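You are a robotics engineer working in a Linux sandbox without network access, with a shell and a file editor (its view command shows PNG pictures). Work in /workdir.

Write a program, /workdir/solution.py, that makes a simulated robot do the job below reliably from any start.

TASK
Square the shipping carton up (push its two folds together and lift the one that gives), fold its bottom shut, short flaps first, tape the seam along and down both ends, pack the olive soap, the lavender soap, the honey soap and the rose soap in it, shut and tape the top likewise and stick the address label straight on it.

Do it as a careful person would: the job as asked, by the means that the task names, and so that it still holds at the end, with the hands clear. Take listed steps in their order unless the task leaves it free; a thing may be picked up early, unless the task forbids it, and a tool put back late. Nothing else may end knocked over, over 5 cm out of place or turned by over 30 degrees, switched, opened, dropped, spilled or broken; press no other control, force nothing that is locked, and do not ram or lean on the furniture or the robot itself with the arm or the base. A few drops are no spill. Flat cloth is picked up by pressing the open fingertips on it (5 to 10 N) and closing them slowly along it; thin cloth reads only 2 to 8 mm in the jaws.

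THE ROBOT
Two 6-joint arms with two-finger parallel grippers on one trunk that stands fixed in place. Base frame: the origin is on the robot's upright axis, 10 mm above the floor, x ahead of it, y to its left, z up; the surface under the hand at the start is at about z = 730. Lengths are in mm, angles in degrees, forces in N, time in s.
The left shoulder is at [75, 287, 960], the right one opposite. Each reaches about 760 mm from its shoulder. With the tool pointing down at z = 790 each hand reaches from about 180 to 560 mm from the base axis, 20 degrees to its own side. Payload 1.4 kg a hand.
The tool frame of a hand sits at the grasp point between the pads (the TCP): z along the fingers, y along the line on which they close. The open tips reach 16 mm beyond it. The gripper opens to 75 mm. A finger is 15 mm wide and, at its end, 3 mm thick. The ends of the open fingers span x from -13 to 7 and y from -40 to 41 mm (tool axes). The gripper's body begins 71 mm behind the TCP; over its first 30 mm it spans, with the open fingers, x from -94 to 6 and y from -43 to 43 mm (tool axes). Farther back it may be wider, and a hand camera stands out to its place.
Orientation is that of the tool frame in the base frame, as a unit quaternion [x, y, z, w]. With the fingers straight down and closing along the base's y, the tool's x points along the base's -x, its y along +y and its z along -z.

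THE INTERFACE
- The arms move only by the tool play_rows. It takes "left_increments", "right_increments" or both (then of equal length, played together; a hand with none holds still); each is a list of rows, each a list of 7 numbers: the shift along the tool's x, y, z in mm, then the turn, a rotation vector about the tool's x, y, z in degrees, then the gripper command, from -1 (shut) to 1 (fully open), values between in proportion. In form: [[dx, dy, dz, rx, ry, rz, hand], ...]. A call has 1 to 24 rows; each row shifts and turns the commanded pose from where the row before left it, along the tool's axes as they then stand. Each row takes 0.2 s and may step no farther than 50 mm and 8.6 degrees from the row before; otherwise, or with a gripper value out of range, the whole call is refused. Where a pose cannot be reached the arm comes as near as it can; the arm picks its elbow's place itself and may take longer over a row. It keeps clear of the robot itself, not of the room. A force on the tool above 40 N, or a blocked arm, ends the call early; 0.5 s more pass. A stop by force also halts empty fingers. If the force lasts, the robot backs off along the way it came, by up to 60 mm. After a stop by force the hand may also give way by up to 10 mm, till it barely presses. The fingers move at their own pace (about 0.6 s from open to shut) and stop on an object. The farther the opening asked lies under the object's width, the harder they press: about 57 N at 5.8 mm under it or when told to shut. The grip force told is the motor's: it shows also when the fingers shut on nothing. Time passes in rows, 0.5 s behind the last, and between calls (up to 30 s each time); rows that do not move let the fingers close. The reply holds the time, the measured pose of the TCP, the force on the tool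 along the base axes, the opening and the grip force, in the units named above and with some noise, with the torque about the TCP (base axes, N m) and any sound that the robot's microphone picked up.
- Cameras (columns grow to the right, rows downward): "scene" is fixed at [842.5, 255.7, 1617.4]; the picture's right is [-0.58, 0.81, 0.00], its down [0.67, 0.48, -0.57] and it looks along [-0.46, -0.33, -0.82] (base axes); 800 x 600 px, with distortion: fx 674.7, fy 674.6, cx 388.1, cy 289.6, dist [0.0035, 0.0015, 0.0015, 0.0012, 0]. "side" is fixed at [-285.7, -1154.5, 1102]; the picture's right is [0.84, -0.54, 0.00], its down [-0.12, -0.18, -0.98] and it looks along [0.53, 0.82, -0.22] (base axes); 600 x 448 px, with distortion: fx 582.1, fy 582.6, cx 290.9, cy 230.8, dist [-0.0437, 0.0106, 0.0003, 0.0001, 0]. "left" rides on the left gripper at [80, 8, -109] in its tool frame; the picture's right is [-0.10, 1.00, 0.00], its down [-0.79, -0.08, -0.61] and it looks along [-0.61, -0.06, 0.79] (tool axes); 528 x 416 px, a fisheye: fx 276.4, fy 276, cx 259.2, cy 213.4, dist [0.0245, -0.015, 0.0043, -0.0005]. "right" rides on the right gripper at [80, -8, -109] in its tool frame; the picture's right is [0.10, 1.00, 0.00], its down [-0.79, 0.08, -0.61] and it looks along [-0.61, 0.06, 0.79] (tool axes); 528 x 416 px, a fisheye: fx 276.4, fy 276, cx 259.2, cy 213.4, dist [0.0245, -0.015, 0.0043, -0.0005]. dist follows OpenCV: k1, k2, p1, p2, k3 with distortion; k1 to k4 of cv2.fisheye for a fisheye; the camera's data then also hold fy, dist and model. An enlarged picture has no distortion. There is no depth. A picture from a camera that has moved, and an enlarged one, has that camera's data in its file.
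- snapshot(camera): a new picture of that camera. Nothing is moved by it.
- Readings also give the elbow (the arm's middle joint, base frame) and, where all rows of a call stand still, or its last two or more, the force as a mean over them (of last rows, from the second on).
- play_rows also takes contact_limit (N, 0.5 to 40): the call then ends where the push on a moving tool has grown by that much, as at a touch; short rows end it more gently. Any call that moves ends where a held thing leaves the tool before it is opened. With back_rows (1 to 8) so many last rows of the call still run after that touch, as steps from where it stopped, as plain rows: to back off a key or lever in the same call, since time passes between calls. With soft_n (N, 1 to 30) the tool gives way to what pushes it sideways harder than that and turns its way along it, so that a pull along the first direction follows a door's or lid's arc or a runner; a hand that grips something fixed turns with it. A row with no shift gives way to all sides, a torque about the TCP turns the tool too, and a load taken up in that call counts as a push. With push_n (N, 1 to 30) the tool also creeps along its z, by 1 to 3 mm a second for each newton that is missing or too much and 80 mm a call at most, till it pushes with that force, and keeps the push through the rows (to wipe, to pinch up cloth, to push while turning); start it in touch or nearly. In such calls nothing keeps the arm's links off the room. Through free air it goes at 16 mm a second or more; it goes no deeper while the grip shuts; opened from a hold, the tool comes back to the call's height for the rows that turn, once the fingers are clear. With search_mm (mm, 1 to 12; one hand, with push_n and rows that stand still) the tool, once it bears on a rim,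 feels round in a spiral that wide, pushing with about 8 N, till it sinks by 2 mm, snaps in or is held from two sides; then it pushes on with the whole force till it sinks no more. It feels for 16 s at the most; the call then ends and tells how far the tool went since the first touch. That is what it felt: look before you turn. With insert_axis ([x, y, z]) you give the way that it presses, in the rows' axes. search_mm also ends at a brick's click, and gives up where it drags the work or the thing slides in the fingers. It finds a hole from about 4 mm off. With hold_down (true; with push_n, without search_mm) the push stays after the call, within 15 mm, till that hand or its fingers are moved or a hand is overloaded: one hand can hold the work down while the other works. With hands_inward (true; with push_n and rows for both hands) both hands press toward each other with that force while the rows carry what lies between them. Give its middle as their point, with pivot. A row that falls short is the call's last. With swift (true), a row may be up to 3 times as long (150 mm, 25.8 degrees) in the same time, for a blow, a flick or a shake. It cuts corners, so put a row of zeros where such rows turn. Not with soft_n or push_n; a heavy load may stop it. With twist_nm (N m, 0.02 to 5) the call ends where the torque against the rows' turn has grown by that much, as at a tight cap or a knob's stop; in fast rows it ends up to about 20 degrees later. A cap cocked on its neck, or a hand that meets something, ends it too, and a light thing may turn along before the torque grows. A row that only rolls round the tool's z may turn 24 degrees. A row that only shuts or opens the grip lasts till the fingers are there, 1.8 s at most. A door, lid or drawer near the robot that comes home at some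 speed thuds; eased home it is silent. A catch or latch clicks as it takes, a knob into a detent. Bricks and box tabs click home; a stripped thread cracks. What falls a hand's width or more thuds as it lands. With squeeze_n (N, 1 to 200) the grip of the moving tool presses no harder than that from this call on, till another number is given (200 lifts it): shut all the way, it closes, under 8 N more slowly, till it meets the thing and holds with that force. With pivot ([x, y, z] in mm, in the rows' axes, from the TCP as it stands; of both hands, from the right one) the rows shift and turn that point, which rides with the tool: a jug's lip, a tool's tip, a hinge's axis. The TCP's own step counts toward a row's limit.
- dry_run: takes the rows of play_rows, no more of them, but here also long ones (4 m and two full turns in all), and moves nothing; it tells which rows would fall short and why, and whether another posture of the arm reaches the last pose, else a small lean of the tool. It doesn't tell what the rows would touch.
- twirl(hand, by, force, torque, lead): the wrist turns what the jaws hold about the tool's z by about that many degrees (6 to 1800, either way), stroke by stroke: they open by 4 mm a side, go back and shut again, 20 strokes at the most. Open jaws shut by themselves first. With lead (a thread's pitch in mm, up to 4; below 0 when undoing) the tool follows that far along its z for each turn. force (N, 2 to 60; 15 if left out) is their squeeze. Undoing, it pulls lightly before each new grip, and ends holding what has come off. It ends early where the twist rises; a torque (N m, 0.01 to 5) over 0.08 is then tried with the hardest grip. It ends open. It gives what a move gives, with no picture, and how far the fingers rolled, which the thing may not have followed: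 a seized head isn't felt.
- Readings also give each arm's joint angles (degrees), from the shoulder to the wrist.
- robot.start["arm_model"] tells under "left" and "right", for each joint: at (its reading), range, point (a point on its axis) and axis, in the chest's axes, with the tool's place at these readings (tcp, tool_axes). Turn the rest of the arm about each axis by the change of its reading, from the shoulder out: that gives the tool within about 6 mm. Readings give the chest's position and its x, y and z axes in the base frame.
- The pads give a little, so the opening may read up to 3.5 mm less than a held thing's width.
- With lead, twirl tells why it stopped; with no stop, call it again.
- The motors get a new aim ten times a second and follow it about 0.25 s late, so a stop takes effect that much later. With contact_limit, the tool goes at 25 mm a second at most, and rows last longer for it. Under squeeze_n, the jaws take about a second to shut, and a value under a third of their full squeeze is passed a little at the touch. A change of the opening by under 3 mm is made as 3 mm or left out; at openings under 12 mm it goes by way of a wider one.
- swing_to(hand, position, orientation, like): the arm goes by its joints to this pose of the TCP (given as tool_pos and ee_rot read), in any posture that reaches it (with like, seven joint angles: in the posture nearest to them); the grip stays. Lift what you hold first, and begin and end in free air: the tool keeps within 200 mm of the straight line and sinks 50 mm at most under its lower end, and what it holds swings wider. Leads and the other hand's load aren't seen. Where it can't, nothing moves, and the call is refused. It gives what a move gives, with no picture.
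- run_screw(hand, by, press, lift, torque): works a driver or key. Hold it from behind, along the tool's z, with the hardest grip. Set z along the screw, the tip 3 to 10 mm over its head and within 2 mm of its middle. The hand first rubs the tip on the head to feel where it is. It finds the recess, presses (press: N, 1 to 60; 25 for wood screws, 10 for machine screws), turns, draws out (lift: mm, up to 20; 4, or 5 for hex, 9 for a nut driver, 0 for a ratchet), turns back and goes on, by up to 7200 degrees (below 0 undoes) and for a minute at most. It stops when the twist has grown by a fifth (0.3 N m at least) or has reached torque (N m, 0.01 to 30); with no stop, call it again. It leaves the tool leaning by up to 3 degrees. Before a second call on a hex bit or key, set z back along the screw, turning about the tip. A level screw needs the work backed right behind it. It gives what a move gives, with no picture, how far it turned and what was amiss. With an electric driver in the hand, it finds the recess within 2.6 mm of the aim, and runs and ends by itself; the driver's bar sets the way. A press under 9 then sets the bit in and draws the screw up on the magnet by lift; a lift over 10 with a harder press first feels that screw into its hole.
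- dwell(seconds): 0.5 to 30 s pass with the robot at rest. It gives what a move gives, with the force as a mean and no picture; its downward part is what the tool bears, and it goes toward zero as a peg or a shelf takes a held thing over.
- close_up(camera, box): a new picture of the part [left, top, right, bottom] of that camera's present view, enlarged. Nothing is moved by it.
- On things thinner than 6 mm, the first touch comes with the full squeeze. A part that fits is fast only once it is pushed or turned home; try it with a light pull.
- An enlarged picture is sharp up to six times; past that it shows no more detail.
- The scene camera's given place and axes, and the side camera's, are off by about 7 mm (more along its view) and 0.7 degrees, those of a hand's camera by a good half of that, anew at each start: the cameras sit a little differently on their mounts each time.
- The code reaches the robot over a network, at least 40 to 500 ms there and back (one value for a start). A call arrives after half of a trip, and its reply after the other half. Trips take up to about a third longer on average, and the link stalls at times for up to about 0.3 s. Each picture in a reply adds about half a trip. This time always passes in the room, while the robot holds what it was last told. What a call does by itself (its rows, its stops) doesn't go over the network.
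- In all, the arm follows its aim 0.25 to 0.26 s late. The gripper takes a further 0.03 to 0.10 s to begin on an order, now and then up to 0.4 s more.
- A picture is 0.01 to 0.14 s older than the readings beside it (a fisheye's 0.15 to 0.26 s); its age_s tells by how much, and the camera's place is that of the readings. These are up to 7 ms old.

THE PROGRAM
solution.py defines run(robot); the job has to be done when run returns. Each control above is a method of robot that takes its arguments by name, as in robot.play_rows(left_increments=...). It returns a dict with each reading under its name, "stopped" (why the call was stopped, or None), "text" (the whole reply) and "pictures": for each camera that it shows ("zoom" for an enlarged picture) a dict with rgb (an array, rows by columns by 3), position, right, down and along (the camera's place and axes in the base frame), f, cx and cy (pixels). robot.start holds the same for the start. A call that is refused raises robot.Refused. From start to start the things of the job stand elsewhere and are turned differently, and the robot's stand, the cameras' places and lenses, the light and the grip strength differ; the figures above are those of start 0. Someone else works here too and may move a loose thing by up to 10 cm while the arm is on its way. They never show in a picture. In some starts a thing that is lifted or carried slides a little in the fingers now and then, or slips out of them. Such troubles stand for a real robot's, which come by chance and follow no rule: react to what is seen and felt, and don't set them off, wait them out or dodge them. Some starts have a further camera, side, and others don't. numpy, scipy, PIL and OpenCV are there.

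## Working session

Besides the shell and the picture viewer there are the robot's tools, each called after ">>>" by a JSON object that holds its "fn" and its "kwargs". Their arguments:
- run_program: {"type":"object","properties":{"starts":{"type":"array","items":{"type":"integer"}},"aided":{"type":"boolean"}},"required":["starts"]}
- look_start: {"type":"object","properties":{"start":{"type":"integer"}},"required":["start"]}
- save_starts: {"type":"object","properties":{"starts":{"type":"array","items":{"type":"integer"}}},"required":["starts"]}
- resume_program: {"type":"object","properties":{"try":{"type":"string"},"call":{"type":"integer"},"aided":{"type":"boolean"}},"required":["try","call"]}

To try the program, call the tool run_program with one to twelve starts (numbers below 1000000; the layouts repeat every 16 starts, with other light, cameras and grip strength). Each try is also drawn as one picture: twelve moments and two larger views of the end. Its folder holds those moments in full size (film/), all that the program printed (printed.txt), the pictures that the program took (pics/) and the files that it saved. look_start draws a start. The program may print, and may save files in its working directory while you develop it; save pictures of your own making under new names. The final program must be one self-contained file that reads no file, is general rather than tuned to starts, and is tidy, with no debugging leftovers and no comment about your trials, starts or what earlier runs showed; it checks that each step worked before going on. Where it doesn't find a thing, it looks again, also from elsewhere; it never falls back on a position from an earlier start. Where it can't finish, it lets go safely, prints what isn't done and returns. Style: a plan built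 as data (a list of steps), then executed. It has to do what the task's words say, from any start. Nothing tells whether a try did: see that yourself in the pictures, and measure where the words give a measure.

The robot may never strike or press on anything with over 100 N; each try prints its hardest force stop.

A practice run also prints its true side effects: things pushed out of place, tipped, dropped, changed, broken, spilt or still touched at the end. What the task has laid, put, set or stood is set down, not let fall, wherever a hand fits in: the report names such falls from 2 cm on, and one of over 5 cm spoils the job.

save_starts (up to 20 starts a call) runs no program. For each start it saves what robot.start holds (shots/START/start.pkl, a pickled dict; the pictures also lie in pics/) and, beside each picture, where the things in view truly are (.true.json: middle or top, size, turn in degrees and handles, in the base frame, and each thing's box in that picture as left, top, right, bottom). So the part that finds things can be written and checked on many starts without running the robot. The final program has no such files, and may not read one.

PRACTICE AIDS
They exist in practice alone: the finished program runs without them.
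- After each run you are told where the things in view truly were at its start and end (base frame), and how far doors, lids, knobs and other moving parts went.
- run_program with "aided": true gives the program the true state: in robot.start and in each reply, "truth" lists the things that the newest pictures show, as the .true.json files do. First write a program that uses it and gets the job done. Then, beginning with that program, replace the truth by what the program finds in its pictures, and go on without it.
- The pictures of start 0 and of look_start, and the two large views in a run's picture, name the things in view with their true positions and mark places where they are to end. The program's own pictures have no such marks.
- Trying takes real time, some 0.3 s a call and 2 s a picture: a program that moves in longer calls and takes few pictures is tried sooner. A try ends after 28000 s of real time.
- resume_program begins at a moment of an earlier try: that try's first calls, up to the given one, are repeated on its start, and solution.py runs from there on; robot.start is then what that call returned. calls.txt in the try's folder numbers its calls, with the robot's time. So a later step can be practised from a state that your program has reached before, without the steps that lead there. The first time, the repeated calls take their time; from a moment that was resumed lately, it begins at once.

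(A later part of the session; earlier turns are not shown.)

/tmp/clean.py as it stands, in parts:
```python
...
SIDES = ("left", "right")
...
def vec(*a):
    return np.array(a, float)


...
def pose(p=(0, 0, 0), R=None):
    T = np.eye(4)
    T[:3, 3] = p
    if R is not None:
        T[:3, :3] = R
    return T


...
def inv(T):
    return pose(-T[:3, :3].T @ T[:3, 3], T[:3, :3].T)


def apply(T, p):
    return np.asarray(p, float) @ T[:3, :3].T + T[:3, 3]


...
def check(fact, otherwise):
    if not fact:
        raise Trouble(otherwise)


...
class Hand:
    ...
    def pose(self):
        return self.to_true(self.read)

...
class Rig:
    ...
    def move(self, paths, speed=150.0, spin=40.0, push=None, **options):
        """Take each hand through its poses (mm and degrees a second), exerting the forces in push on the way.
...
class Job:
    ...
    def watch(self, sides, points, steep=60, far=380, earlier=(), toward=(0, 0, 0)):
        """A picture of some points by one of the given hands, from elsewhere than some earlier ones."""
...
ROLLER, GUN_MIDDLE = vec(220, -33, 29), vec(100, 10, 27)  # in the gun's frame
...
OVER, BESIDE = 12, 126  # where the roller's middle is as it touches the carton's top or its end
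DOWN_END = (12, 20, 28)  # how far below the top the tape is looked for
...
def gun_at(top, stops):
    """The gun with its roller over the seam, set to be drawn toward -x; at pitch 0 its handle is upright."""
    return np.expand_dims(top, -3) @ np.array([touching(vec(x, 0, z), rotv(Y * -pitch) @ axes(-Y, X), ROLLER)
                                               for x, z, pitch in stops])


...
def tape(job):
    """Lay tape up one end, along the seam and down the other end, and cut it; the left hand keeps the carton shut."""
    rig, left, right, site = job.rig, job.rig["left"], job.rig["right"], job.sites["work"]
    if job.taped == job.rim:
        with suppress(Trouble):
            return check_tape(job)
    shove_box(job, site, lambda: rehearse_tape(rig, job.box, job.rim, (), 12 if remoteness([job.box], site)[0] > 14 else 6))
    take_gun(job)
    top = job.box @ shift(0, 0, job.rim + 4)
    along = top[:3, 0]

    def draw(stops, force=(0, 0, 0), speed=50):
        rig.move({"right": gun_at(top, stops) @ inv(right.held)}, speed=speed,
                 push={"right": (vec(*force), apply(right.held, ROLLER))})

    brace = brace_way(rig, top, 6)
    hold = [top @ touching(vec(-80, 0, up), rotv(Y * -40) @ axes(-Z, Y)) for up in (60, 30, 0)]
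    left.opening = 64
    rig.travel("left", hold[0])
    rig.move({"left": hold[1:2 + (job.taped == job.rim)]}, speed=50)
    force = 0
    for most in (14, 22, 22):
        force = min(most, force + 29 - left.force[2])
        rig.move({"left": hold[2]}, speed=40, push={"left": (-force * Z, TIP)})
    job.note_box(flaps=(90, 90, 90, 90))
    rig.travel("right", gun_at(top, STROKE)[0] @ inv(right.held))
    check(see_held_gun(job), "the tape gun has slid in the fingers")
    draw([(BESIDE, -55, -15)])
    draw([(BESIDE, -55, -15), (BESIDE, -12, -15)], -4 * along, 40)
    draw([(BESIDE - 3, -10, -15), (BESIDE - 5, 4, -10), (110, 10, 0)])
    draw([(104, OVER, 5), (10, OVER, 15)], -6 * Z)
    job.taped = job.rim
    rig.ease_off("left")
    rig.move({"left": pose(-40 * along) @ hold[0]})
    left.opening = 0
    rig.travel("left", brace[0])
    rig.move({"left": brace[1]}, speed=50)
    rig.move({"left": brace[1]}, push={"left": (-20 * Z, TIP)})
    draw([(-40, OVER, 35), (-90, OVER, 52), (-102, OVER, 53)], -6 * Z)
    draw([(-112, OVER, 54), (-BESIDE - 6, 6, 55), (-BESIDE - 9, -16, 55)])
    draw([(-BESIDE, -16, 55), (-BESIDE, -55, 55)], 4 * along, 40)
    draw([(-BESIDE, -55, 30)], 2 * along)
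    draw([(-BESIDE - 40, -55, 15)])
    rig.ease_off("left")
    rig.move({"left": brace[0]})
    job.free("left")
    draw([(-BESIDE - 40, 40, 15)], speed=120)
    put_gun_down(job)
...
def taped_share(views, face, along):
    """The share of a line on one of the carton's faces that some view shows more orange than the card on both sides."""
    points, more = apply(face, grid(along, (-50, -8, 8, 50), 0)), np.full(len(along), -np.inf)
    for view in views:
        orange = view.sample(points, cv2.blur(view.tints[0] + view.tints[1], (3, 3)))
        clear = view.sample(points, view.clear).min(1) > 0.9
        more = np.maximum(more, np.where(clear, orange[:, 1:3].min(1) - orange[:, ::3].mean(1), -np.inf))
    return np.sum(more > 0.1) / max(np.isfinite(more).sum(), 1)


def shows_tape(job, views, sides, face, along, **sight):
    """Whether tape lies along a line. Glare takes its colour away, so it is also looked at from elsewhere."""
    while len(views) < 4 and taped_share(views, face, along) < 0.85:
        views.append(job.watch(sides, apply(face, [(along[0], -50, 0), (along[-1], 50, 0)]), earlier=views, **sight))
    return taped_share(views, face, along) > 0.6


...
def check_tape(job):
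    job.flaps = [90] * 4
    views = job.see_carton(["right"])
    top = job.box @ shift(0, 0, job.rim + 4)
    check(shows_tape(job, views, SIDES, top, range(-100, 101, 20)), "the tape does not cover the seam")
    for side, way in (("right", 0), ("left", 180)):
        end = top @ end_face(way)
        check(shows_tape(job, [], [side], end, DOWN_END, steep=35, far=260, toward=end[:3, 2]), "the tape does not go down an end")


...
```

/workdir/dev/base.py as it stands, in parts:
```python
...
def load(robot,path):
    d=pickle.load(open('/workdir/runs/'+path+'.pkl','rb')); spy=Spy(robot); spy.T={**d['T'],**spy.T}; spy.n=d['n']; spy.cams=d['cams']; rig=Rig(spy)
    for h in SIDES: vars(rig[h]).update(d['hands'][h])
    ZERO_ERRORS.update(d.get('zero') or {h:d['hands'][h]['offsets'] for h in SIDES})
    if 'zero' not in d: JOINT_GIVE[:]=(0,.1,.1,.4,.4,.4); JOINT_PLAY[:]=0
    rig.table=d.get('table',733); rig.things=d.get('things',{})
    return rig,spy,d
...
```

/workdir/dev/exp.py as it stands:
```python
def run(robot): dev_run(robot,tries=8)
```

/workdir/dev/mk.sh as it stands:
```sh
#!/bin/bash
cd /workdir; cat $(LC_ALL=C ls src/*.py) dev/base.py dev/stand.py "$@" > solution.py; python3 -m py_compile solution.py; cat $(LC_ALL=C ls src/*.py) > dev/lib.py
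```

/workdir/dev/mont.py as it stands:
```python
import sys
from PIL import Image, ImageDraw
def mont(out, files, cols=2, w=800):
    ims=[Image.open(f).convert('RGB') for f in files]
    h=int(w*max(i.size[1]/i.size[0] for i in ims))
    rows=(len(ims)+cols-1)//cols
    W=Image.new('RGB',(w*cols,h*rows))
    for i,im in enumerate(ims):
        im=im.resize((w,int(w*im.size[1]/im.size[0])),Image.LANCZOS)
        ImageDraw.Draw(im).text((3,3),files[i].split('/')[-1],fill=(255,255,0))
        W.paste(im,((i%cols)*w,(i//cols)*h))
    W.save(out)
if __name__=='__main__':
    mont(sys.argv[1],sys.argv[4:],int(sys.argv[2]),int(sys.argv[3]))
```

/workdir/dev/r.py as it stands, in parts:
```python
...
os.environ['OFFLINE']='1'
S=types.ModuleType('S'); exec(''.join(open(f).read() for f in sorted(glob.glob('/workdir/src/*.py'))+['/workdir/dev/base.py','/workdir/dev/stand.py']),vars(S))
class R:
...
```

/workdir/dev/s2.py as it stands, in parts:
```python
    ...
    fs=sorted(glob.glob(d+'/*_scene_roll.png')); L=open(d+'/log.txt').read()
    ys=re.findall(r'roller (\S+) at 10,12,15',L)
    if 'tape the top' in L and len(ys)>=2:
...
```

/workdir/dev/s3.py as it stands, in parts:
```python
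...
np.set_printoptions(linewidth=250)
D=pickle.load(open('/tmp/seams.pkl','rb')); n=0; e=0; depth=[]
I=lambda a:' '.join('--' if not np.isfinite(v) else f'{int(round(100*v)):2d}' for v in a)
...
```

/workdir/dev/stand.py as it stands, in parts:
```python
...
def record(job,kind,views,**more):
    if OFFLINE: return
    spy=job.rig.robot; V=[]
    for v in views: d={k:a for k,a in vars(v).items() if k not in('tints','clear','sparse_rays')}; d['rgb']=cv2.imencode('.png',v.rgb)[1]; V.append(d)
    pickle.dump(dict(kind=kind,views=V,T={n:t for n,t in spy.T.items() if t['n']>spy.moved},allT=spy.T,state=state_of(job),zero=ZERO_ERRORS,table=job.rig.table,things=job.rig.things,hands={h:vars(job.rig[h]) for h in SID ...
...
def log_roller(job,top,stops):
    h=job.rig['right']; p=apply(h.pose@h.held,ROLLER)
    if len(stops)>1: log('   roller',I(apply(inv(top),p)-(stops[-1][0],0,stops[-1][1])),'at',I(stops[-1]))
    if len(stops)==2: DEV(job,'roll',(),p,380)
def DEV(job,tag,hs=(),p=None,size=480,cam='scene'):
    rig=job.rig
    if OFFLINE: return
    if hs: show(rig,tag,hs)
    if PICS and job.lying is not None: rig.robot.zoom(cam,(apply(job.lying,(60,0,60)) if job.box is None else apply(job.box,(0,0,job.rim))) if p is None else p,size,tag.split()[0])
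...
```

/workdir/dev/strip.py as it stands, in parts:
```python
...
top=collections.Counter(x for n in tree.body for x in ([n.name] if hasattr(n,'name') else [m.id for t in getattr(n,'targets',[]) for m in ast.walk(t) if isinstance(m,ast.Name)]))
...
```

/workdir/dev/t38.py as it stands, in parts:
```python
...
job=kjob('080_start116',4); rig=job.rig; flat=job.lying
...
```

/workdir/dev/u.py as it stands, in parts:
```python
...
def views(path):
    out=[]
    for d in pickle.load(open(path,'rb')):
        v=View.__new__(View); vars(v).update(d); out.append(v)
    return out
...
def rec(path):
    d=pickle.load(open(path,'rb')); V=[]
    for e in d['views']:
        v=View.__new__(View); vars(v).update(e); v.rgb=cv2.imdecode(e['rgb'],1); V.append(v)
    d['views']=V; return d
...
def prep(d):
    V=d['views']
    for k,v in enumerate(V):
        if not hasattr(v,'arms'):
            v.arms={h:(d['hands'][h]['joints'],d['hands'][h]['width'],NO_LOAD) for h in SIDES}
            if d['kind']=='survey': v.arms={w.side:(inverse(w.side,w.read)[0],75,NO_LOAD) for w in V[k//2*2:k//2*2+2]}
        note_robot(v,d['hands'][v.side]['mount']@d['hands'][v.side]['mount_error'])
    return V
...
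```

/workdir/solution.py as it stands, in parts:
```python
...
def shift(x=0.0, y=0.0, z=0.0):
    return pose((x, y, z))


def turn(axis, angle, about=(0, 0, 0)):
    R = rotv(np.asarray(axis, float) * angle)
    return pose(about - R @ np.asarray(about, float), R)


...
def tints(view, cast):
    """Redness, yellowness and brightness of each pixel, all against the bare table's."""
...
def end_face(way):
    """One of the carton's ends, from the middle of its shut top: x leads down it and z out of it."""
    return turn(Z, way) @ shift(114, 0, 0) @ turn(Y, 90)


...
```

View /workdir/dev/m1.png

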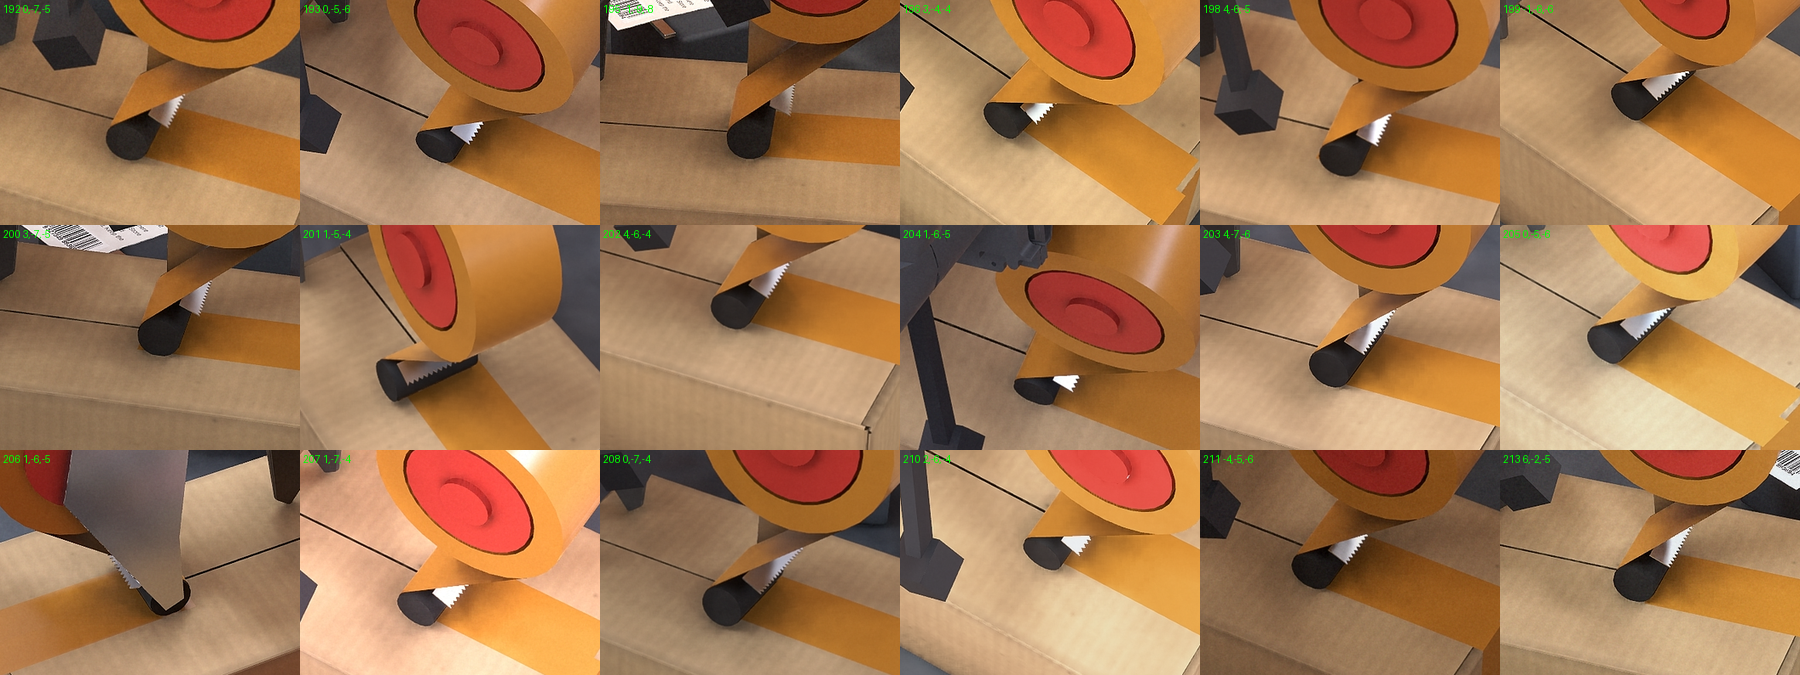

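```bash
cd /workdir && python3 - <<'E'
import sys
sys.path.insert(0,'dev'); from ed import *
sub('g_tape','''    along = top[:3, 0]

    def draw(stops, force=(0, 0, 0), speed=50):
        rig.move({"right": gun_at(top, stops) @ inv(right.held)}, speed=speed,
                 push={"right": (vec(*force), apply(right.held, ROLLER))})
''','''    along, across = top[:3, :2].T
    track = -4 * (-1) ** job.attempt * (job.taped == job.rim)  # a stroke that has left gaps is repeated a little to either side

    def draw(stops, force=(0, 0, 0), speed=50, aside=0):
        """Pressed onto the top, the roller drifts toward the arm; aiming it aside makes up for that."""
        guns = [pose((track + y) * across) @ gun for gun, y in zip(gun_at(top, stops), np.resize(aside, len(stops)))]
        rig.move({"right": guns @ inv(right.held)}, speed=speed, push={"right": (vec(*force), apply(right.held, ROLLER))})
''')
sub('g_tape','''    draw([(104, OVER, 5), (10, OVER, 15)], -6 * Z)
''','''    draw([(104, OVER, 5), (80, OVER, 8), (10, OVER, 15)], -6 * Z, aside=(0, 3, 4))
''')
sub('g_tape','''(-102, OVER, 53)], -6 * Z)
''','''(-102, OVER, 53)], -6 * Z, aside=(3, 1, 0))
''')
sub('g_tape','''    return np.sum(more > 0.1) / max(np.isfinite(more).sum(), 1)
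''','''    return np.mean(more > 0.1)
''')
fn('g_tape','shows_tape','''
def tape_shown(job, views, sides, face, along, **sight):
    """The share of a line that is seen to be taped. Glare takes the tape's colour away, so it is also looked at from elsewhere."""
    while len(views) < 4 and taped_share(views, face, along) < 1:
        views.append(job.watch(sides, apply(face, [(along[0], -50, 0), (along[-1], 50, 0)]), earlier=views, **sight))
        record(job, 'tape', views[-1:], end=face)
    log('  taped', len(views), round(taped_share(views, face, along), 2))
    return taped_share(views, face, along)
''')
sub('g_tape','''    check(shows_tape(job, views, SIDES, top, range(-100, 101, 20)), "the tape does not cover the seam")
''','''    shown = tape_shown(job, views, SIDES, top, range(-100, 101, 20))
    check(shown > (0.95 if job.attempt < 3 else 0.85), "the tape does not cover the seam")
''')
sub('g_tape','''        check(shows_tape(job, [], [side], end, DOWN_END, steep=35, far=260, toward=end[:3, 2]), "the tape does not go down an end")
''','''        shown = tape_shown(job, [], [side], end, DOWN_END, steep=35, far=260, toward=end[:3, 2])
        check(shown > 0.6, "the tape does not go down an end")
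''')
sub('dev/stand.py',"    if len(stops)==2: DEV(job,'roll',(),p,380)","    if len(stops)==2 or stops[-1][0] in(10,-102): DEV(job,'roll',(),p,380)")
import pickle,numpy as np
D=pickle.load(open('/tmp/seams.pkl','rb'))
for g in (0,180):
    A=[(f[:21],len(R[g]),R[g][:,0].max(0)[[2,4,6]]) for f,rim,R in D if len(R[g])]
    print(g,len(A),'hidden',[(f,n,a.round(2).tolist()) for f,n,a in A if not np.isfinite(a).all()][:8],'doubt',sum((a<=.1).any() for f,n,a in A))
E
grep -n "shows_tape\|taped_share\|tape_shown" src/*.py | cut -c1-120; python3 dev/strip.py /tmp/clean.py
```

```text
0 158 hidden [] doubt 1
180 158 hidden [] doubt 9
src/g_tape.py:99:def taped_share(views, face, along):
src/g_tape.py:110:def tape_shown(job, views, sides, face, along, **sight):
src/g_tape.py:112:    while len(views) < 4 and taped_share(views, face, along) < 1:
src/g_tape.py:115:    log('  taped', len(views), round(taped_share(views, face, along), 2))
src/g_tape.py:116:    return taped_share(views, face, along)
src/g_tape.py:128:    shown = tape_shown(job, views, SIDES, top, range(-100, 101, 20))
src/g_tape.py:132:        shown = tape_shown(job, [], [side], end, DOWN_END, steep=35, far=260, toward=end[:3, 2])
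src/h_turn.py:107:            shares = {rim: taped_share([view], job.box @ bottom @ end_face(90 - 90 * out), DOWN_END) f
undefined []
unused [] attrs []
 local table_look {'bright'}
3249 lines; long []
twice []
```

```bash
cd /workdir && sed -n 96,116p src/h_turn.py; sed -n 31,49p src/e_job.py
```

```text
        job.see_carton()
    rehearse()


def see_stance(job):
    """Tell by the tape on its end which way up the carton is."""
    job.see_carton()
    for side, out in (("right", 1), ("left", -1))[::1 - 2 * (job.attempt % 2)]:
        with suppress(Trouble):
            points = apply(job.box, [(114 * out, y, z) for y in (-50, 50) for z in (25, 145)])
            view = job.watch([side], points, 35, 300, toward=out * job.box[:3, 0])
            shares = {rim: taped_share([view], job.box @ bottom @ end_face(90 - 90 * out), DOWN_END) for rim, bottom in
                      ((RIM_BOTTOM_UP, shift(0, 0, 171)), (RIM_SIDE, shift(0, 85, 79) @ turn(X, -90)), (RIM_UPRIGHT, turn(X, 180)))}
            record(job, 'stance', [view])
            if max(shares.values()) > 0.6:
                job.rim = max(shares, key=lambda rim: (shares[rim], rim == job.rim))
                return job.note_box(flaps=[90 * (job.rim == RIM_BOTTOM_UP)] * 4)
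    raise Trouble("it is not to be seen which way up the carton is")


def roll_box(job):
        cameras = np.concatenate([SIGHTS] * 3)
        reach = np.repeat(vec(1, 0.85, 1.2) * far, len(SIGHTS))
        dislike = np.abs(np.degrees(np.arcsin(cameras[:, 2, 3])) - steep) / 4 + np.abs(reach - far) / 40
        dislike -= 25 * cameras[:, :3, 3] @ toward
        cameras[:, :3, 3] = points.mean(0) + cameras[:, :3, 3] * reach[:, None]
        poses = cameras @ inv(hand.mount)
        q, margin = inverse(side, poses)
        q, poses, eyes, dislike = (a[margin > 4] for a in (q, poses, cameras[:, :3, 3], dislike))
        if not len(q):
            return np.inf, side, None
        screens = [solid for own in rig.things.values() if distance(points, own).min() > 12 for solid in own]
        unseen = hidden(eyes, points, room.other[0][0], room.other[1] + 10)
        unseen |= entry(eyes[:, None], points - eyes[:, None], screens) < 1
        clearance = room.clearance(side, q, 75, hand.load)
        dislike += np.abs(q - hand.joints).max(1) / 30 + 20 * unseen.mean(1) + np.maximum(0, 45 - clearance) / 3
        dislike += 1000 * (clearance < 12) + sum(15 * step(np.linalg.norm(eyes - view.place[:3, 3], axis=1), 250, 50)
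                                                 for view in earlier)
        return dislike.min(), side, poses[dislike.argmin()]
```

```bash
cd /workdir; dev/mk.sh dev/exp.py; cat > dev/s4.py <<'E'
from u import *
import collections
C=collections.Counter()
for f in sorted(glob.glob('/workdir/runs/*_start*/rec_*_stance.pkl'))[-150:]:
    d=rec(f); v=prep(d)[0]; v.tints=tints(v,(0,0)); out=1 if v.side=='right' else -1; box=d['state']['box']
    s=[taped_share([v],box@b@end_face(90-90*out),DOWN_END) for b in (shift(0,0,171),shift(0,85,79)@turn(X,-90),turn(X,180))]
    C[tuple(np.round(sorted(s)[1:],2).tolist())]+=1
print(C)
E
cd dev && python3 s4.py 2>&1 | tail -1 | cut -c1-400; cd ..; python3 - <<'E'
s=open('/workdir/solution.py').read()
a='aside=(0, 3, 4))'; assert s.count(a)==1
s=s.replace(a,'aside=(0, 3, 4) if job.taped == job.rim else (0, -16, -14))')
open('/workdir/solution.py','w').write(s)
E
python3 -m py_compile solution.py && grep -n "(0, -16, -14)" solution.py | cut -c1-150
```

```text
NameError: name 'I' is not defined
2412:    draw([(104, OVER, 5), (80, OVER, 8), (10, OVER, 15)], -6 * Z, aside=(0, 3, 4) if job.taped == job.rim else (0, -16, -14))
```

```bash
cd /workdir/dev && sed -i 's/^import collections/import collections,lib; lib.I=lib.log=lambda *a:0/' s4.py && python3 s4.py 2>&1 | tail -1 | cut -c1-400
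```

```text
Counter({(0.0, 1.0): 127, (0.33, 1.0): 21, (1.0, 1.0): 1, (0.0, 0.67): 1})
```

>>> {"fn": "run_program", "kwargs": {"starts": [274,263,264,265,266]}}

```text
start 274: the program ran to its end; ended at 1554 s after 942 calls; force stops 1, the hardest at 43 N; side effects: none; picture: runs/115_start274/film.png
truly, at the start (base frame, mm): shipping carton middle [495.0, -113.0, 732.0], turned -82.0 degrees; olive soap middle [378.0, 62.0, 747.0], turned 11.0 degrees; shipping carton inside top [456.0, -119.0, 809.0], turned -82.0 degrees; lavender soap middle [336.0, 229.0, 747.0], turned -124.0 degrees; honey soap middle [502.0, 80.0, 747.0], turned 4.0 degrees; rose soap middle [489.0, 169.0, 747.0], turned 10.0 degrees; address label middle [604.0, 130.0, 806.0], turned -82.0 degrees; shipping carton left bottom flap middle [411.0, -90.0, 739.0], turned to 0.0 degrees (shut 90.0, open 0.0); shipping carton front bottom flap middle [412.0, -125.0, 732.0], turned to 0.0 degrees (shut 90.0, open 0.0); shipping carton left wall middle [490.0, -78.0, 739.0], turned to 2.0 degrees (shut 90.0, open 0.0); shipping carton back bottom flap middle [434.0, -274.0, 742.0], turned to 0.0 degrees (shut 90.0, open 0.0); shipping carton right bottom flap middle [443.0, -308.0, 735.0], turned to -0.0 degrees (shut 90.0, open 0.0); shipping carton back wall middle [517.0, -261.0, 742.0], turned to 178.0 degrees (shut 90.0, open 0.0); shipping carton left top flap middle [569.0, -67.0, 739.0], turned to 0.0 degrees (shut 90.0, open 0.0); shipping carton front top flap middle [578.0, -101.0, 732.0], turned to 0.0 degrees (shut 90.0, open 0.0); shipping carton right wall middle [522.0, -296.0, 735.0], turned to 2.0 degrees (shut 90.0, open 0.0)
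truly, at the end (base frame, mm): shipping carton middle [538.0, -105.0, 778.0], turned -52.0 degrees; olive soap middle [520.0, -183.0, 754.0], turned 129.0 degrees; shipping carton inside top [477.0, -152.0, 738.0], turned -52.0 degrees; lavender soap middle [451.0, -106.0, 754.0], turned -51.0 degrees; honey soap middle [514.0, -193.0, 787.0], turned 129.0 degrees; rose soap middle [448.0, -109.0, 787.0], turned 130.0 degrees; address label middle [428.0, -156.0, 826.0], turned -143.0 degrees; shipping carton back top flap middle [448.0, -177.0, 824.0], turned to 90.2 degrees (shut 90.0, open 0.0); shipping carton back wall middle [418.0, -201.0, 778.0], turned to 90.7 degrees (shut 90.0, open 0.0); shipping carton right top flap middle [523.0, -211.0, 820.0], turned to 89.9 degrees (shut 90.0, open 0.0); shipping carton left top flap middle [433.0, -95.0, 820.0], turned to 89.9 degrees (shut 90.0, open 0.0); shipping carton front top flap middle [508.0, -128.0, 824.0], turned to 90.2 degrees (shut 90.0, open 0.0); shipping carton back bottom flap middle [448.0, -177.0, 732.0], turned to 90.0 degrees (shut 90.0, open 0.0); shipping carton right wall middle [547.0, -241.0, 778.0], turned to 89.3 degrees (shut 90.0, open 0.0); shipping carton left wall middle [409.0, -65.0, 778.0], turned to 89.3 degrees (shut 90.0, open 0.0); shipping carton right bottom flap middle [523.0, -211.0, 736.0], turned to 89.7 degrees (shut 90.0, open 0.0)
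truly, parts that move: shipping carton left bottom flap turns from 90 (shut) to 0 (open) degrees: 0 at the start, 0 to 122.8 on the way, 89.7 at the end; shipping carton front bottom flap turns from 90 (shut) to 0 (open) degrees: 0 at the start, -1.9 to 90.3 on the way, 90 at the end; shipping carton left wall turns from 90 (shut) to 0 (open) degrees: 2 at the start, 2 to 135 on the way, 89.3 at the end; shipping carton back bottom flap turns from 90 (shut) to 0 (open) degrees: 0 at the start, -3.8 to 90.3 on the way, 90 at the end; shipping carton right bottom flap turns from 90 (shut) to 0 (open) degrees: -0 at the start, -0 to 130.2 on the way, 89.7 at the end; shipping carton back wall turns from 90 (shut) to 0 (open) degrees: 178 at the start, 45 to 178 on the way, 90.7 at the end; shipping carton left top flap turns from 90 (shut) to 0 (open) degrees: 0 at the start, 0 to 101 on the way, 89.9 at the end; shipping carton front top flap turns from 90 (shut) to 0 (open) degrees: 0 at the start, -1.4 to 90.3 on the way, 90.2 at the end
Could not move the soaps out of the way: stopped in row 2 (left hand): the held thing left the tool; the commanded pose is now the measured one
Could not tape the bottom: the tape does not cover the seam
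Could not tape the bottom: stopped in row 18 (left hand): the force on the tool passed its limit at 43 N (the readings are from after the stop); the commanded pose is now the measured one
Could not tape the top: the tape does not cover the seam

start 263: the program ran to its end; ended at 1838 s after 1000 calls; force stops 0; side effects: none; picture: runs/115_start263/film.png
truly, at the start (base frame, mm): shipping carton middle [412.0, -76.0, 748.0], turned -89.0 degrees; olive soap middle [323.0, 152.0, 762.0], turned 177.0 degrees; shipping carton inside top [372.0, -76.0, 824.0], turned -89.0 degrees; lavender soap middle [348.0, 287.0, 762.0], turned -26.0 degrees; honey soap middle [444.0, 115.0, 762.0], turned -3.0 degrees; rose soap middle [493.0, 283.0, 762.0], turned -161.0 degrees; address label middle [551.0, 151.0, 821.0], turned -89.0 degrees; shipping carton left bottom flap middle [331.0, -42.0, 754.0], turned to 0.0 degrees (shut 90.0, open 0.0); shipping carton front bottom flap middle [328.0, -77.0, 748.0], turned to 0.0 degrees (shut 90.0, open 0.0); shipping carton left wall middle [411.0, -41.0, 754.0], turned to 2.0 degrees (shut 90.0, open 0.0); shipping carton back bottom flap middle [330.0, -227.0, 757.0], turned to 0.0 degrees (shut 90.0, open 0.0); shipping carton left top flap middle [491.0, -39.0, 754.0], turned to 0.0 degrees (shut 90.0, open 0.0); shipping carton front top flap middle [496.0, -74.0, 748.0], turned to 0.0 degrees (shut 90.0, open 0.0); shipping carton back wall middle [414.0, -226.0, 757.0], turned to 178.0 degrees (shut 90.0, open 0.0); shipping carton right bottom flap middle [335.0, -262.0, 750.0], turned to -0.0 degrees (shut 90.0, open 0.0); shipping carton right wall middle [415.0, -261.0, 750.0], turned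 to 2.0 degrees (shut 90.0, open 0.0)
truly, at the end (base frame, mm): shipping carton middle [521.0, -127.0, 793.0], turned -52.0 degrees; olive soap middle [503.0, -206.0, 769.0], turned -53.0 degrees; shipping carton inside top [461.0, -174.0, 754.0], turned -52.0 degrees; lavender soap middle [441.0, -121.0, 769.0], turned -51.0 degrees; honey soap middle [506.0, -213.0, 802.0], turned -51.0 degrees; rose soap middle [436.0, -126.0, 802.0], turned 129.0 degrees; address label middle [414.0, -176.0, 841.0], turned -142.0 degrees; shipping carton back top flap middle [431.0, -199.0, 839.0], turned to 90.2 degrees (shut 90.0, open 0.0); shipping carton back wall middle [401.0, -223.0, 793.0], turned to 90.4 degrees (shut 90.0, open 0.0); shipping carton right top flap middle [506.0, -233.0, 835.0], turned to 89.9 degrees (shut 90.0, open 0.0); shipping carton left top flap middle [416.0, -117.0, 835.0], turned to 89.9 degrees (shut 90.0, open 0.0); shipping carton front top flap middle [491.0, -151.0, 839.0], turned to 90.2 degrees (shut 90.0, open 0.0); shipping carton back bottom flap middle [431.0, -199.0, 748.0], turned to 90.0 degrees (shut 90.0, open 0.0); shipping carton right wall middle [530.0, -263.0, 793.0], turned to 89.6 degrees (shut 90.0, open 0.0); shipping carton left wall middle [392.0, -87.0, 793.0], turned to 89.6 degrees (shut 90.0, open 0.0); shipping carton right bottom flap middle [506.0, -233.0, 751.0], turned to 89.7 degrees (shut 90.0, open 0.0)
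truly, parts that move: shipping carton left bottom flap turns from 90 (shut) to 0 (open) degrees: 0 at the start, 0 to 123.4 on the way, 89.7 at the end; shipping carton front bottom flap turns from 90 (shut) to 0 (open) degrees: 0 at the start, -1.8 to 90.3 on the way, 90 at the end; shipping carton left wall turns from 90 (shut) to 0 (open) degrees: 2 at the start, 2 to 135 on the way, 89.6 at the end; shipping carton back bottom flap turns from 90 (shut) to 0 (open) degrees: 0 at the start, -4.9 to 90.3 on the way, 90 at the end; shipping carton left top flap turns from 90 (shut) to 0 (open) degrees: 0 at the start, 0 to 101 on the way, 89.9 at the end; shipping carton front top flap turns from 90 (shut) to 0 (open) degrees: 0 at the start, -1.5 to 90.3 on the way, 90.2 at the end; shipping carton back wall turns from 90 (shut) to 0 (open) degrees: 178 at the start, 45 to 178 on the way, 90.4 at the end; shipping carton right bottom flap turns from 90 (shut) to 0 (open) degrees: -0 at the start, -0 to 132.3 on the way, 89.7 at the end
Could not tape the bottom: stopped in row 5 (right hand): the held thing left the tool; the commanded pose is now the measured one
Could not tape the bottom: the tape does not cover the seam
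Could not tape the bottom: the tape gun has slid in the fingers
Could not pack soap 2 of 4: the lavender has been moved
Could not pack soap 3 of 4: stopped in row 3 (left hand): the held thing left the tool; the commanded pose is now the measured one
Could not tape the top: the tape does not cover the seam

start 264: the program ran to its end; ended at 1459 s after 716 calls; force stops 0; side effects: none; picture: runs/115_start264/film.png
truly, at the start (base frame, mm): shipping carton middle [393.0, -225.0, 734.0], turned -97.0 degrees; olive soap middle [328.0, -25.0, 749.0], turned -4.0 degrees; shipping carton inside top [354.0, -220.0, 811.0], turned -97.0 degrees; lavender soap middle [314.0, 105.0, 749.0], turned 53.0 degrees; honey soap middle [452.0, -41.0, 749.0], turned -11.0 degrees; rose soap middle [459.0, 60.0, 749.0], turned -23.0 degrees; address label middle [564.0, -20.0, 807.0], turned -97.0 degrees; shipping carton left wall middle [397.0, -190.0, 741.0], turned to 2.0 degrees (shut 90.0, open 0.0); shipping carton left bottom flap middle [318.0, -180.0, 741.0], turned to 0.0 degrees (shut 90.0, open 0.0); shipping carton front bottom flap middle [310.0, -214.0, 734.0], turned to 0.0 degrees (shut 90.0, open 0.0); shipping carton left top flap middle [477.0, -201.0, 741.0], turned to 0.0 degrees (shut 90.0, open 0.0); shipping carton front top flap middle [476.0, -236.0, 734.0], turned to 0.0 degrees (shut 90.0, open 0.0); shipping carton back wall middle [374.0, -374.0, 743.0], turned to 178.0 degrees (shut 90.0, open 0.0); shipping carton back bottom flap middle [291.0, -363.0, 743.0], turned to 0.0 degrees (shut 90.0, open 0.0); shipping carton back top flap middle [457.0, -384.0, 743.0], turned to 0.0 degrees (shut 90.0, open 0.0);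 shipping carton right wall middle [369.0, -409.0, 737.0], turned to 2.0 degrees (shut 90.0, open 0.0)
truly, at the end (base frame, mm): shipping carton middle [483.0, -166.0, 780.0], turned -55.0 degrees; olive soap middle [459.0, -257.0, 756.0], turned 125.0 degrees; shipping carton inside top [420.0, -210.0, 740.0], turned -55.0 degrees; lavender soap middle [410.0, -164.0, 756.0], turned -55.0 degrees; honey soap middle [462.0, -258.0, 789.0], turned 124.0 degrees; rose soap middle [397.0, -170.0, 789.0], turned 124.0 degrees; address label middle [371.0, -211.0, 827.0], turned -146.0 degrees; shipping carton back top flap middle [392.0, -237.0, 825.0], turned to 90.2 degrees (shut 90.0, open 0.0); shipping carton back wall middle [361.0, -259.0, 780.0], turned to 92.6 degrees (shut 90.0, open 0.0); shipping carton right top flap middle [463.0, -274.0, 822.0], turned to 89.9 degrees (shut 90.0, open 0.0); shipping carton left top flap middle [381.0, -151.0, 822.0], turned to 89.9 degrees (shut 90.0, open 0.0); shipping carton front top flap middle [452.0, -188.0, 825.0], turned to 90.2 degrees (shut 90.0, open 0.0); shipping carton left wall middle [358.0, -121.0, 780.0], turned to 87.4 degrees (shut 90.0, open 0.0); shipping carton right wall middle [486.0, -305.0, 780.0], turned to 87.4 degrees (shut 90.0, open 0.0); shipping carton back bottom flap middle [392.0, -237.0, 734.0], turned to 90.0 degrees (shut 90.0, open 0.0); shipping carton right bottom flap middle [463.0, -274.0, 738.0], turned to 89.7 degrees (shut 90.0, open 0.0)
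truly, parts that move: shipping carton left wall turns from 90 (shut) to 0 (open) degrees: 2 at the start, 2 to 133.8 on the way, 87.4 at the end; shipping carton left bottom flap turns from 90 (shut) to 0 (open) degrees: 0 at the start, 0 to 114 on the way, 89.7 at the end; shipping carton front bottom flap turns from 90 (shut) to 0 (open) degrees: 0 at the start, -1.9 to 90.3 on the way, 90 at the end; shipping carton left top flap turns from 90 (shut) to 0 (open) degrees: 0 at the start, 0 to 101 on the way, 89.9 at the end; shipping carton front top flap turns from 90 (shut) to 0 (open) degrees: 0 at the start, -1.6 to 90.3 on the way, 90.2 at the end; shipping carton back wall turns from 90 (shut) to 0 (open) degrees: 178 at the start, 46.2 to 178 on the way, 92.6 at the end; shipping carton back bottom flap turns from 90 (shut) to 0 (open) degrees: 0 at the start, -6 to 90.3 on the way, 90 at the end; shipping carton back top flap turns from 90 (shut) to 0 (open) degrees: 0 at the start, -1.9 to 90.3 on the way, 90.2 at the end
Could not pack soap 1 of 4: the olive has been moved

start 265: the program ran to its end; ended at 1753 s after 941 calls; force stops 7, the hardest at 53 N; side effects: none; picture: runs/115_start265/film.png
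truly, at the start (base frame, mm): shipping carton middle [466.0, 47.0, 749.0], turned -77.0 degrees; olive soap middle [471.0, 233.0, 764.0], turned -67.0 degrees; shipping carton inside top [427.0, 37.0, 826.0], turned -77.0 degrees; lavender soap middle [287.0, 339.0, 764.0], turned -73.0 degrees; honey soap middle [432.0, 400.0, 764.0], turned 10.0 degrees; rose soap middle [332.0, 203.0, 764.0], turned -107.0 degrees; address label middle [553.0, 299.0, 822.0], turned -77.0 degrees; shipping carton left bottom flap middle [380.0, 62.0, 755.0], turned to 0.0 degrees (shut 90.0, open 0.0); shipping carton front bottom flap middle [384.0, 27.0, 749.0], turned to 0.0 degrees (shut 90.0, open 0.0); shipping carton back bottom flap middle [419.0, -119.0, 758.0], turned to 0.0 degrees (shut 90.0, open 0.0); shipping carton left wall middle [458.0, 81.0, 755.0], turned to 2.0 degrees (shut 90.0, open 0.0); shipping carton right bottom flap middle [431.0, -152.0, 752.0], turned to -0.0 degrees (shut 90.0, open 0.0); shipping carton back wall middle [501.0, -99.0, 758.0], turned to 178.0 degrees (shut 90.0, open 0.0); shipping carton right wall middle [509.0, -134.0, 752.0], turned to 2.0 degrees (shut 90.0, open 0.0); shipping carton left top flap middle [536.0, 99.0, 755.0], turned to 0.0 degrees (shut 90.0, open 0.0); label feeder middle [590.0, 308.0, 785.0], turned -77.0 degrees
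truly, at the end (base frame, mm): shipping carton middle [548.0, -76.0, 795.0], turned -53.0 degrees; olive soap middle [535.0, -161.0, 771.0], turned -51.0 degrees; shipping carton inside top [488.0, -122.0, 755.0], turned -53.0 degrees; lavender soap middle [463.0, -81.0, 771.0], turned -52.0 degrees; honey soap middle [528.0, -169.0, 804.0], turned 129.0 degrees; rose soap middle [466.0, -84.0, 804.0], turned 129.0 degrees; address label middle [440.0, -130.0, 842.0], turned -144.0 degrees; shipping carton back top flap middle [460.0, -150.0, 840.0], turned to 90.2 degrees (shut 90.0, open 0.0); shipping carton back wall middle [430.0, -173.0, 795.0], turned to 92.0 degrees (shut 90.0, open 0.0); shipping carton right top flap middle [533.0, -184.0, 836.0], turned to 89.9 degrees (shut 90.0, open 0.0); shipping carton left top flap middle [445.0, -65.0, 836.0], turned to 89.9 degrees (shut 90.0, open 0.0); shipping carton front top flap middle [518.0, -99.0, 840.0], turned to 90.2 degrees (shut 90.0, open 0.0); shipping carton back bottom flap middle [460.0, -150.0, 749.0], turned to 90.0 degrees (shut 90.0, open 0.0); shipping carton right wall middle [557.0, -213.0, 795.0], turned to 88.0 degrees (shut 90.0, open 0.0); label feeder middle [590.0, 308.0, 785.0], turned -77.0 degrees; shipping carton left wall middle [421.0, -36.0, 795.0], turned to 88.0 degrees (shut 90.0, open 0.0)
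truly, parts that move: shipping carton left bottom flap turns from 90 (shut) to 0 (open) degrees: 0 at the start, 0 to 115 on the way, 89.7 at the end; shipping carton front bottom flap turns from 90 (shut) to 0 (open) degrees: 0 at the start, -2 to 90.3 on the way, 90 at the end; shipping carton back bottom flap turns from 90 (shut) to 0 (open) degrees: 0 at the start, -3.4 to 90.3 on the way, 90 at the end; shipping carton left wall turns from 90 (shut) to 0 (open) degrees: 2 at the start, 2 to 135 on the way, 88 at the end; shipping carton right bottom flap turns from 90 (shut) to 0 (open) degrees: -0 at the start, -0 to 125.9 on the way, 89.7 at the end; shipping carton back wall turns from 90 (shut) to 0 (open) degrees: 178 at the start, 45 to 178 on the way, 92 at the end; shipping carton right wall turns from 90 (shut) to 0 (open) degrees: 2 at the start, 2 to 135 on the way, 88 at the end; shipping carton left top flap turns from 90 (shut) to 0 (open) degrees: 0 at the start, 0 to 101 on the way, 89.9 at the end
Could not move the soaps out of the way: the olive has been moved
Could not move the soaps out of the way: stopped in row 5 (left hand): the force on the tool passed its limit at 48 N (the readings are from after the stop); the commanded pose is now the measured one
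Could not move the soaps out of the way: stopped in row 3 (left hand): the force on the tool passed its limit at 40 N (the readings are from after the stop); the commanded pose is now the measured one
Could not move the soaps out of the way: stopped in row 5 (left hand): the force on the tool passed its limit at 53 N (the readings are from after the stop); the commanded pose is now the measured one
Could not move the soaps out of the way: stopped in row 5 (left hand): the force on the tool passed its limit at 52 N (the readings are from after the stop); the commanded pose is now the measured one
Could not pack soap 1 of 4: stopped in row 5 (left hand): the force on the tool passed its limit at 48 N (the readings are from after the stop); the commanded pose is now the measured one
Could not pack soap 1 of 4: stopped in row 5 (left hand): the force on the tool passed its limit at 51 N (the readings are from after the stop); the commanded pose is now the measured one
Could not pack soap 1 of 4: stopped in row 5 (left hand): the force on the tool passed its limit at 53 N (the readings are from after the stop); the commanded pose is now the measured one
Could not pack soap 1 of 4: the olive soap was out of reach
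Could not tape the top: the tape does not cover the seam

start 266: the program ran to its end; ended at 1246 s after 689 calls; force stops 0; side effects: none; picture: runs/115_start266/film.png
truly, at the start (base frame, mm): olive soap middle [323.0, 4.0, 753.0], turned 177.0 degrees; shipping carton inside top [362.0, -228.0, 815.0], turned -115.0 degrees; lavender soap middle [365.0, 193.0, 753.0], turned 164.0 degrees; honey soap middle [459.0, -22.0, 753.0], turned 159.0 degrees; rose soap middle [482.0, 115.0, 753.0], turned 111.0 degrees; address label middle [583.0, 9.0, 811.0], turned -120.0 degrees; shipping carton left bottom flap middle [341.0, -179.0, 745.0], turned to 0.0 degrees (shut 90.0, open 0.0); shipping carton front bottom flap middle [322.0, -209.0, 738.0], turned to 0.0 degrees (shut 90.0, open 0.0); shipping carton left wall middle [413.0, -213.0, 745.0], turned to 2.0 degrees (shut 90.0, open 0.0); shipping carton left top flap middle [485.0, -247.0, 745.0], turned to 0.0 degrees (shut 90.0, open 0.0); shipping carton front top flap middle [474.0, -281.0, 738.0], turned to 0.0 degrees (shut 90.0, open 0.0); shipping carton back bottom flap middle [258.0, -344.0, 747.0], turned to 0.0 degrees (shut 90.0, open 0.0); shipping carton back wall middle [333.0, -380.0, 747.0], turned to 178.0 degrees (shut 90.0, open 0.0); shipping carton right bottom flap middle [246.0, -377.0, 741.0], turned to -0.0 degrees (shut 90.0, open 0.0); shipping carton right wall middle [318.0, -412.0, 741.0], turned to 2.0 degrees (shut 90.0, open 0.0); shipping carton back top flap middle [409.0, -416.0, 747.0], turned to 0.0 degrees (shut 90.0, open 0.0)
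truly, at the end (base frame, mm): shipping carton middle [486.0, -155.0, 784.0], turned -53.0 degrees; olive soap middle [472.0, -237.0, 760.0], turned 126.0 degrees; shipping carton inside top [425.0, -202.0, 744.0], turned -53.0 degrees; lavender soap middle [406.0, -156.0, 760.0], turned 128.0 degrees; honey soap middle [475.0, -245.0, 793.0], turned 129.0 degrees; rose soap middle [410.0, -161.0, 793.0], turned -51.0 degrees; address label middle [441.0, -162.0, 831.0], turned -141.0 degrees; shipping carton back top flap middle [399.0, -230.0, 829.0], turned to 90.2 degrees (shut 90.0, open 0.0); shipping carton back wall middle [368.0, -254.0, 784.0], turned to 92.6 degrees (shut 90.0, open 0.0); shipping carton left top flap middle [384.0, -145.0, 826.0], turned to 89.9 degrees (shut 90.0, open 0.0); shipping carton right top flap middle [471.0, -264.0, 826.0], turned to 89.9 degrees (shut 90.0, open 0.0); shipping carton front top flap middle [456.0, -178.0, 829.0], turned to 90.2 degrees (shut 90.0, open 0.0); shipping carton left wall middle [359.0, -116.0, 784.0], turned to 87.4 degrees (shut 90.0, open 0.0); shipping carton right wall middle [495.0, -293.0, 784.0], turned to 87.4 degrees (shut 90.0, open 0.0); shipping carton back bottom flap middle [399.0, -230.0, 738.0], turned to 90.0 degrees (shut 90.0, open 0.0); shipping carton left bottom flap middle [384.0, -145.0, 742.0], turned to 89.7 degrees (shut 90.0, open 0.0)
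truly, parts that move: shipping carton left bottom flap turns from 90 (shut) to 0 (open) degrees: 0 at the start, 0 to 122.9 on the way, 89.7 at the end; shipping carton front bottom flap turns from 90 (shut) to 0 (open) degrees: 0 at the start, -1.8 to 90.3 on the way, 90 at the end; shipping carton left wall turns from 90 (shut) to 0 (open) degrees: 2 at the start, 2 to 134.5 on the way, 87.4 at the end; shipping carton left top flap turns from 90 (shut) to 0 (open) degrees: 0 at the start, 0 to 101 on the way, 89.9 at the end; shipping carton front top flap turns from 90 (shut) to 0 (open) degrees: 0 at the start, -3.4 to 90.3 on the way, 90.2 at the end; shipping carton back bottom flap turns from 90 (shut) to 0 (open) degrees: 0 at the start, -6 to 90.3 on the way, 90 at the end; shipping carton back wall turns from 90 (shut) to 0 (open) degrees: 178 at the start, 45.5 to 178 on the way, 92.6 at the end; shipping carton right bottom flap turns from 90 (shut) to 0 (open) degrees: -0 at the start, -0 to 129.9 on the way, 89.7 at the end
```

```bash
cd /workdir && python3 dev/strip.py /workdir/solution.py | tail -2; cp solution.py old/clean_115.py; sed -n '/^#2 /,/^#3 /p' runs/115_start265/log.txt | sed 's/stopped in row \([0-9]*\) (left hand): the force on the tool passed its limit at \([0-9]*\) N.*@/row \1 \2N @/' | cut -c1-130 | head -34; sed -n '/^#16 /,/^#17 /p' runs/115_start265/log.txt | sed 's/stopped in row \([0-9]*\) (left hand): the force on the tool passed its limit at \([0-9]*\) N.*@/row \1 \2N @/' | cut -c1-130 | tail -14; grep -B5 "43 N" runs/115_start274/log.txt | cut -c1-170; grep -h "at 10,12,15" runs/115_*/log.txt | tr -d '\n' | sed 's/ at 10,12,15//g;s/   roller//g'; echo; grep -h "  taped" runs/115_*/log.txt | tr -d '\n' | sed 's/  taped/;/g'; python3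 dev/mont.py dev/m1.png 4 400 $(ls runs/115_start265/*_scene_fail.png | sed -n '1p;2p;4p;7p')
```

```text
3249 lines; long []
twice []
#2 [60] 111s move the soaps out of the way
  [63] olive l d 1,0,0 q 94/2
  shift olive l -> 480,510 15
  [67] olive l d -63,43,0 q 76/0
TROUBLE [67] the olive has been moved @make_room>shift_soap>carry_soap>hover>confirm
  [76] carton r 460,58,-75 d 0,0,0 a 2 true [] q 96/1
  [80] olive l d 1,1,0 q 83/1
  rake l 468,332,764 24 45 tilt 20
  [84] stopped in row 5 (left hand): the force on the tool passed its limit at 48 N (the readings are from after the stop)
TROUBLE [84] row 5 48N @make_room>fetch_soap>rake>move>play
  [95] carton r 462,56,-75 d 2,2,0 a 2 true [] q 97/1
  [99] olive l d 0,0,0 q 80/1
  rake l 468,332,764 25 45 tilt 20
  [104] stopped in row 3 (left hand): the force on the tool passed its limit at 40 N (the readings are from after the stop)
TROUBLE [104] row 3 40N @make_room>fetch_soap>rake>move>play
  [115] carton r 462,56,-76 d 0,0,0 a 2 true [] q 97/1
  [119] olive l d 0,0,0 q 82/1
  rake l 468,332,764 24 45 tilt 20
  [123] stopped in row 5 (left hand): the force on the tool passed its limit at 53 N (the readings are from after the stop)
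TROUBLE [123] row 5 53N @make_room>fetch_soap>rake>move>play
  [134] carton r 462,56,-76 d 0,0,0 a 2 true [] q 96/1
  [138] olive l d -1,1,0 q 83/1
  rake l 468,333,764 25 45 tilt 20
  [143] stopped in row 5 (left hand): the force on the tool passed its limit at 52 N (the readings are from after the stop)
TROUBLE [143] row 5 52N @make_room>fetch_soap>rake>move>play
  [154] carton r 461,58,-75 d -1,0,0 a 2 true [] q 97/1
#3 [155] 364s look at the flat carton
  [512] carton r 439,24,-122 d 0,-3,0 a 2,0,2,-2 true ?,?,?,? sh 90/ q 84/2
  [516] olive l d 1,0,0 q 85/1
  berth 19,16,12 16
  rake l 468,333,764 25 45 tilt 20
[520] raked |l 429,319,843 e-1,1,-2 0d F2,0,-3 w0.0
TROUBLE [521] the olive soap was out of reach @pack
  [529] carton r 438,24,-121 d 0,0,0 a 2,0,4,0 true ?,?,?,? sh 90/ q 85/2
  [533] olive l d 20,6,35 q 91/2
  berth 19,16,12 16
  shift olive l -> 320,470 -30
  [537] olive l d 4,-2,0 q 93/3
  [550] olive l d -4,2,0 q 95/1
  [563] carton l 438,21,-121 d 3,1,1 a 0,0,0,0 true ?,?,?,? sh 90/ q 81/6
#17 [564] 1141s pack soap 2 of 4
  [379] held 2,-11,-3 q 60/0
  [381] heard: rip
   roller -6,3,0 at 126,-12,-15
  [383] heard: rip
   roller 2,11,5 at 110,10,0
  [384] heard: rip / stopped in row 18 (left hand): the force on the tool passed its limit at 43 N (the readings are from after the stop)
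TROUBLE [384] stopped in row 18 (left hand): the force on the tool passed its limit at 43 N (the readings are from after the @tape>draw>move>play
 4,-19,-3 7,4,-3 1,-19,-5 1,3,-4 3,-19,-3 3,-16,-5 6,-17,-3 2,-21,-5 4,2,-3 6,-16,-3 3,-18,-5 5,-17,-2 6,-1,-2 -2,-21,-5 -3,0,-5
; 4 0.82; 4 0.73; 4 0.82; 1 1.0; 1 1.0; 1 1.0; 4 0.73; 4 0.73; 1 1.0; 1 1.0; 1 1.0; 1 1.0; 1 1.0; 1 1.0; 2 1.0; 1 1.0; 1 1.0; 2 1.0; 1 1.0; 1 1.0; 4 0.64; 4 0.73; 1 1.0; 1 1.0; 1 1.0; 1 1.0; 1 1.0; 1 1.0; 2 1.0; 1 1.0; 1 1.0; 4 0.73; 4 0.73; 4 0.73; 1 1.0; 1 1.0; 1 1.0; 4 0.73; 4 0.73; 1 1.0; 1 1.0; 1 1.0
```

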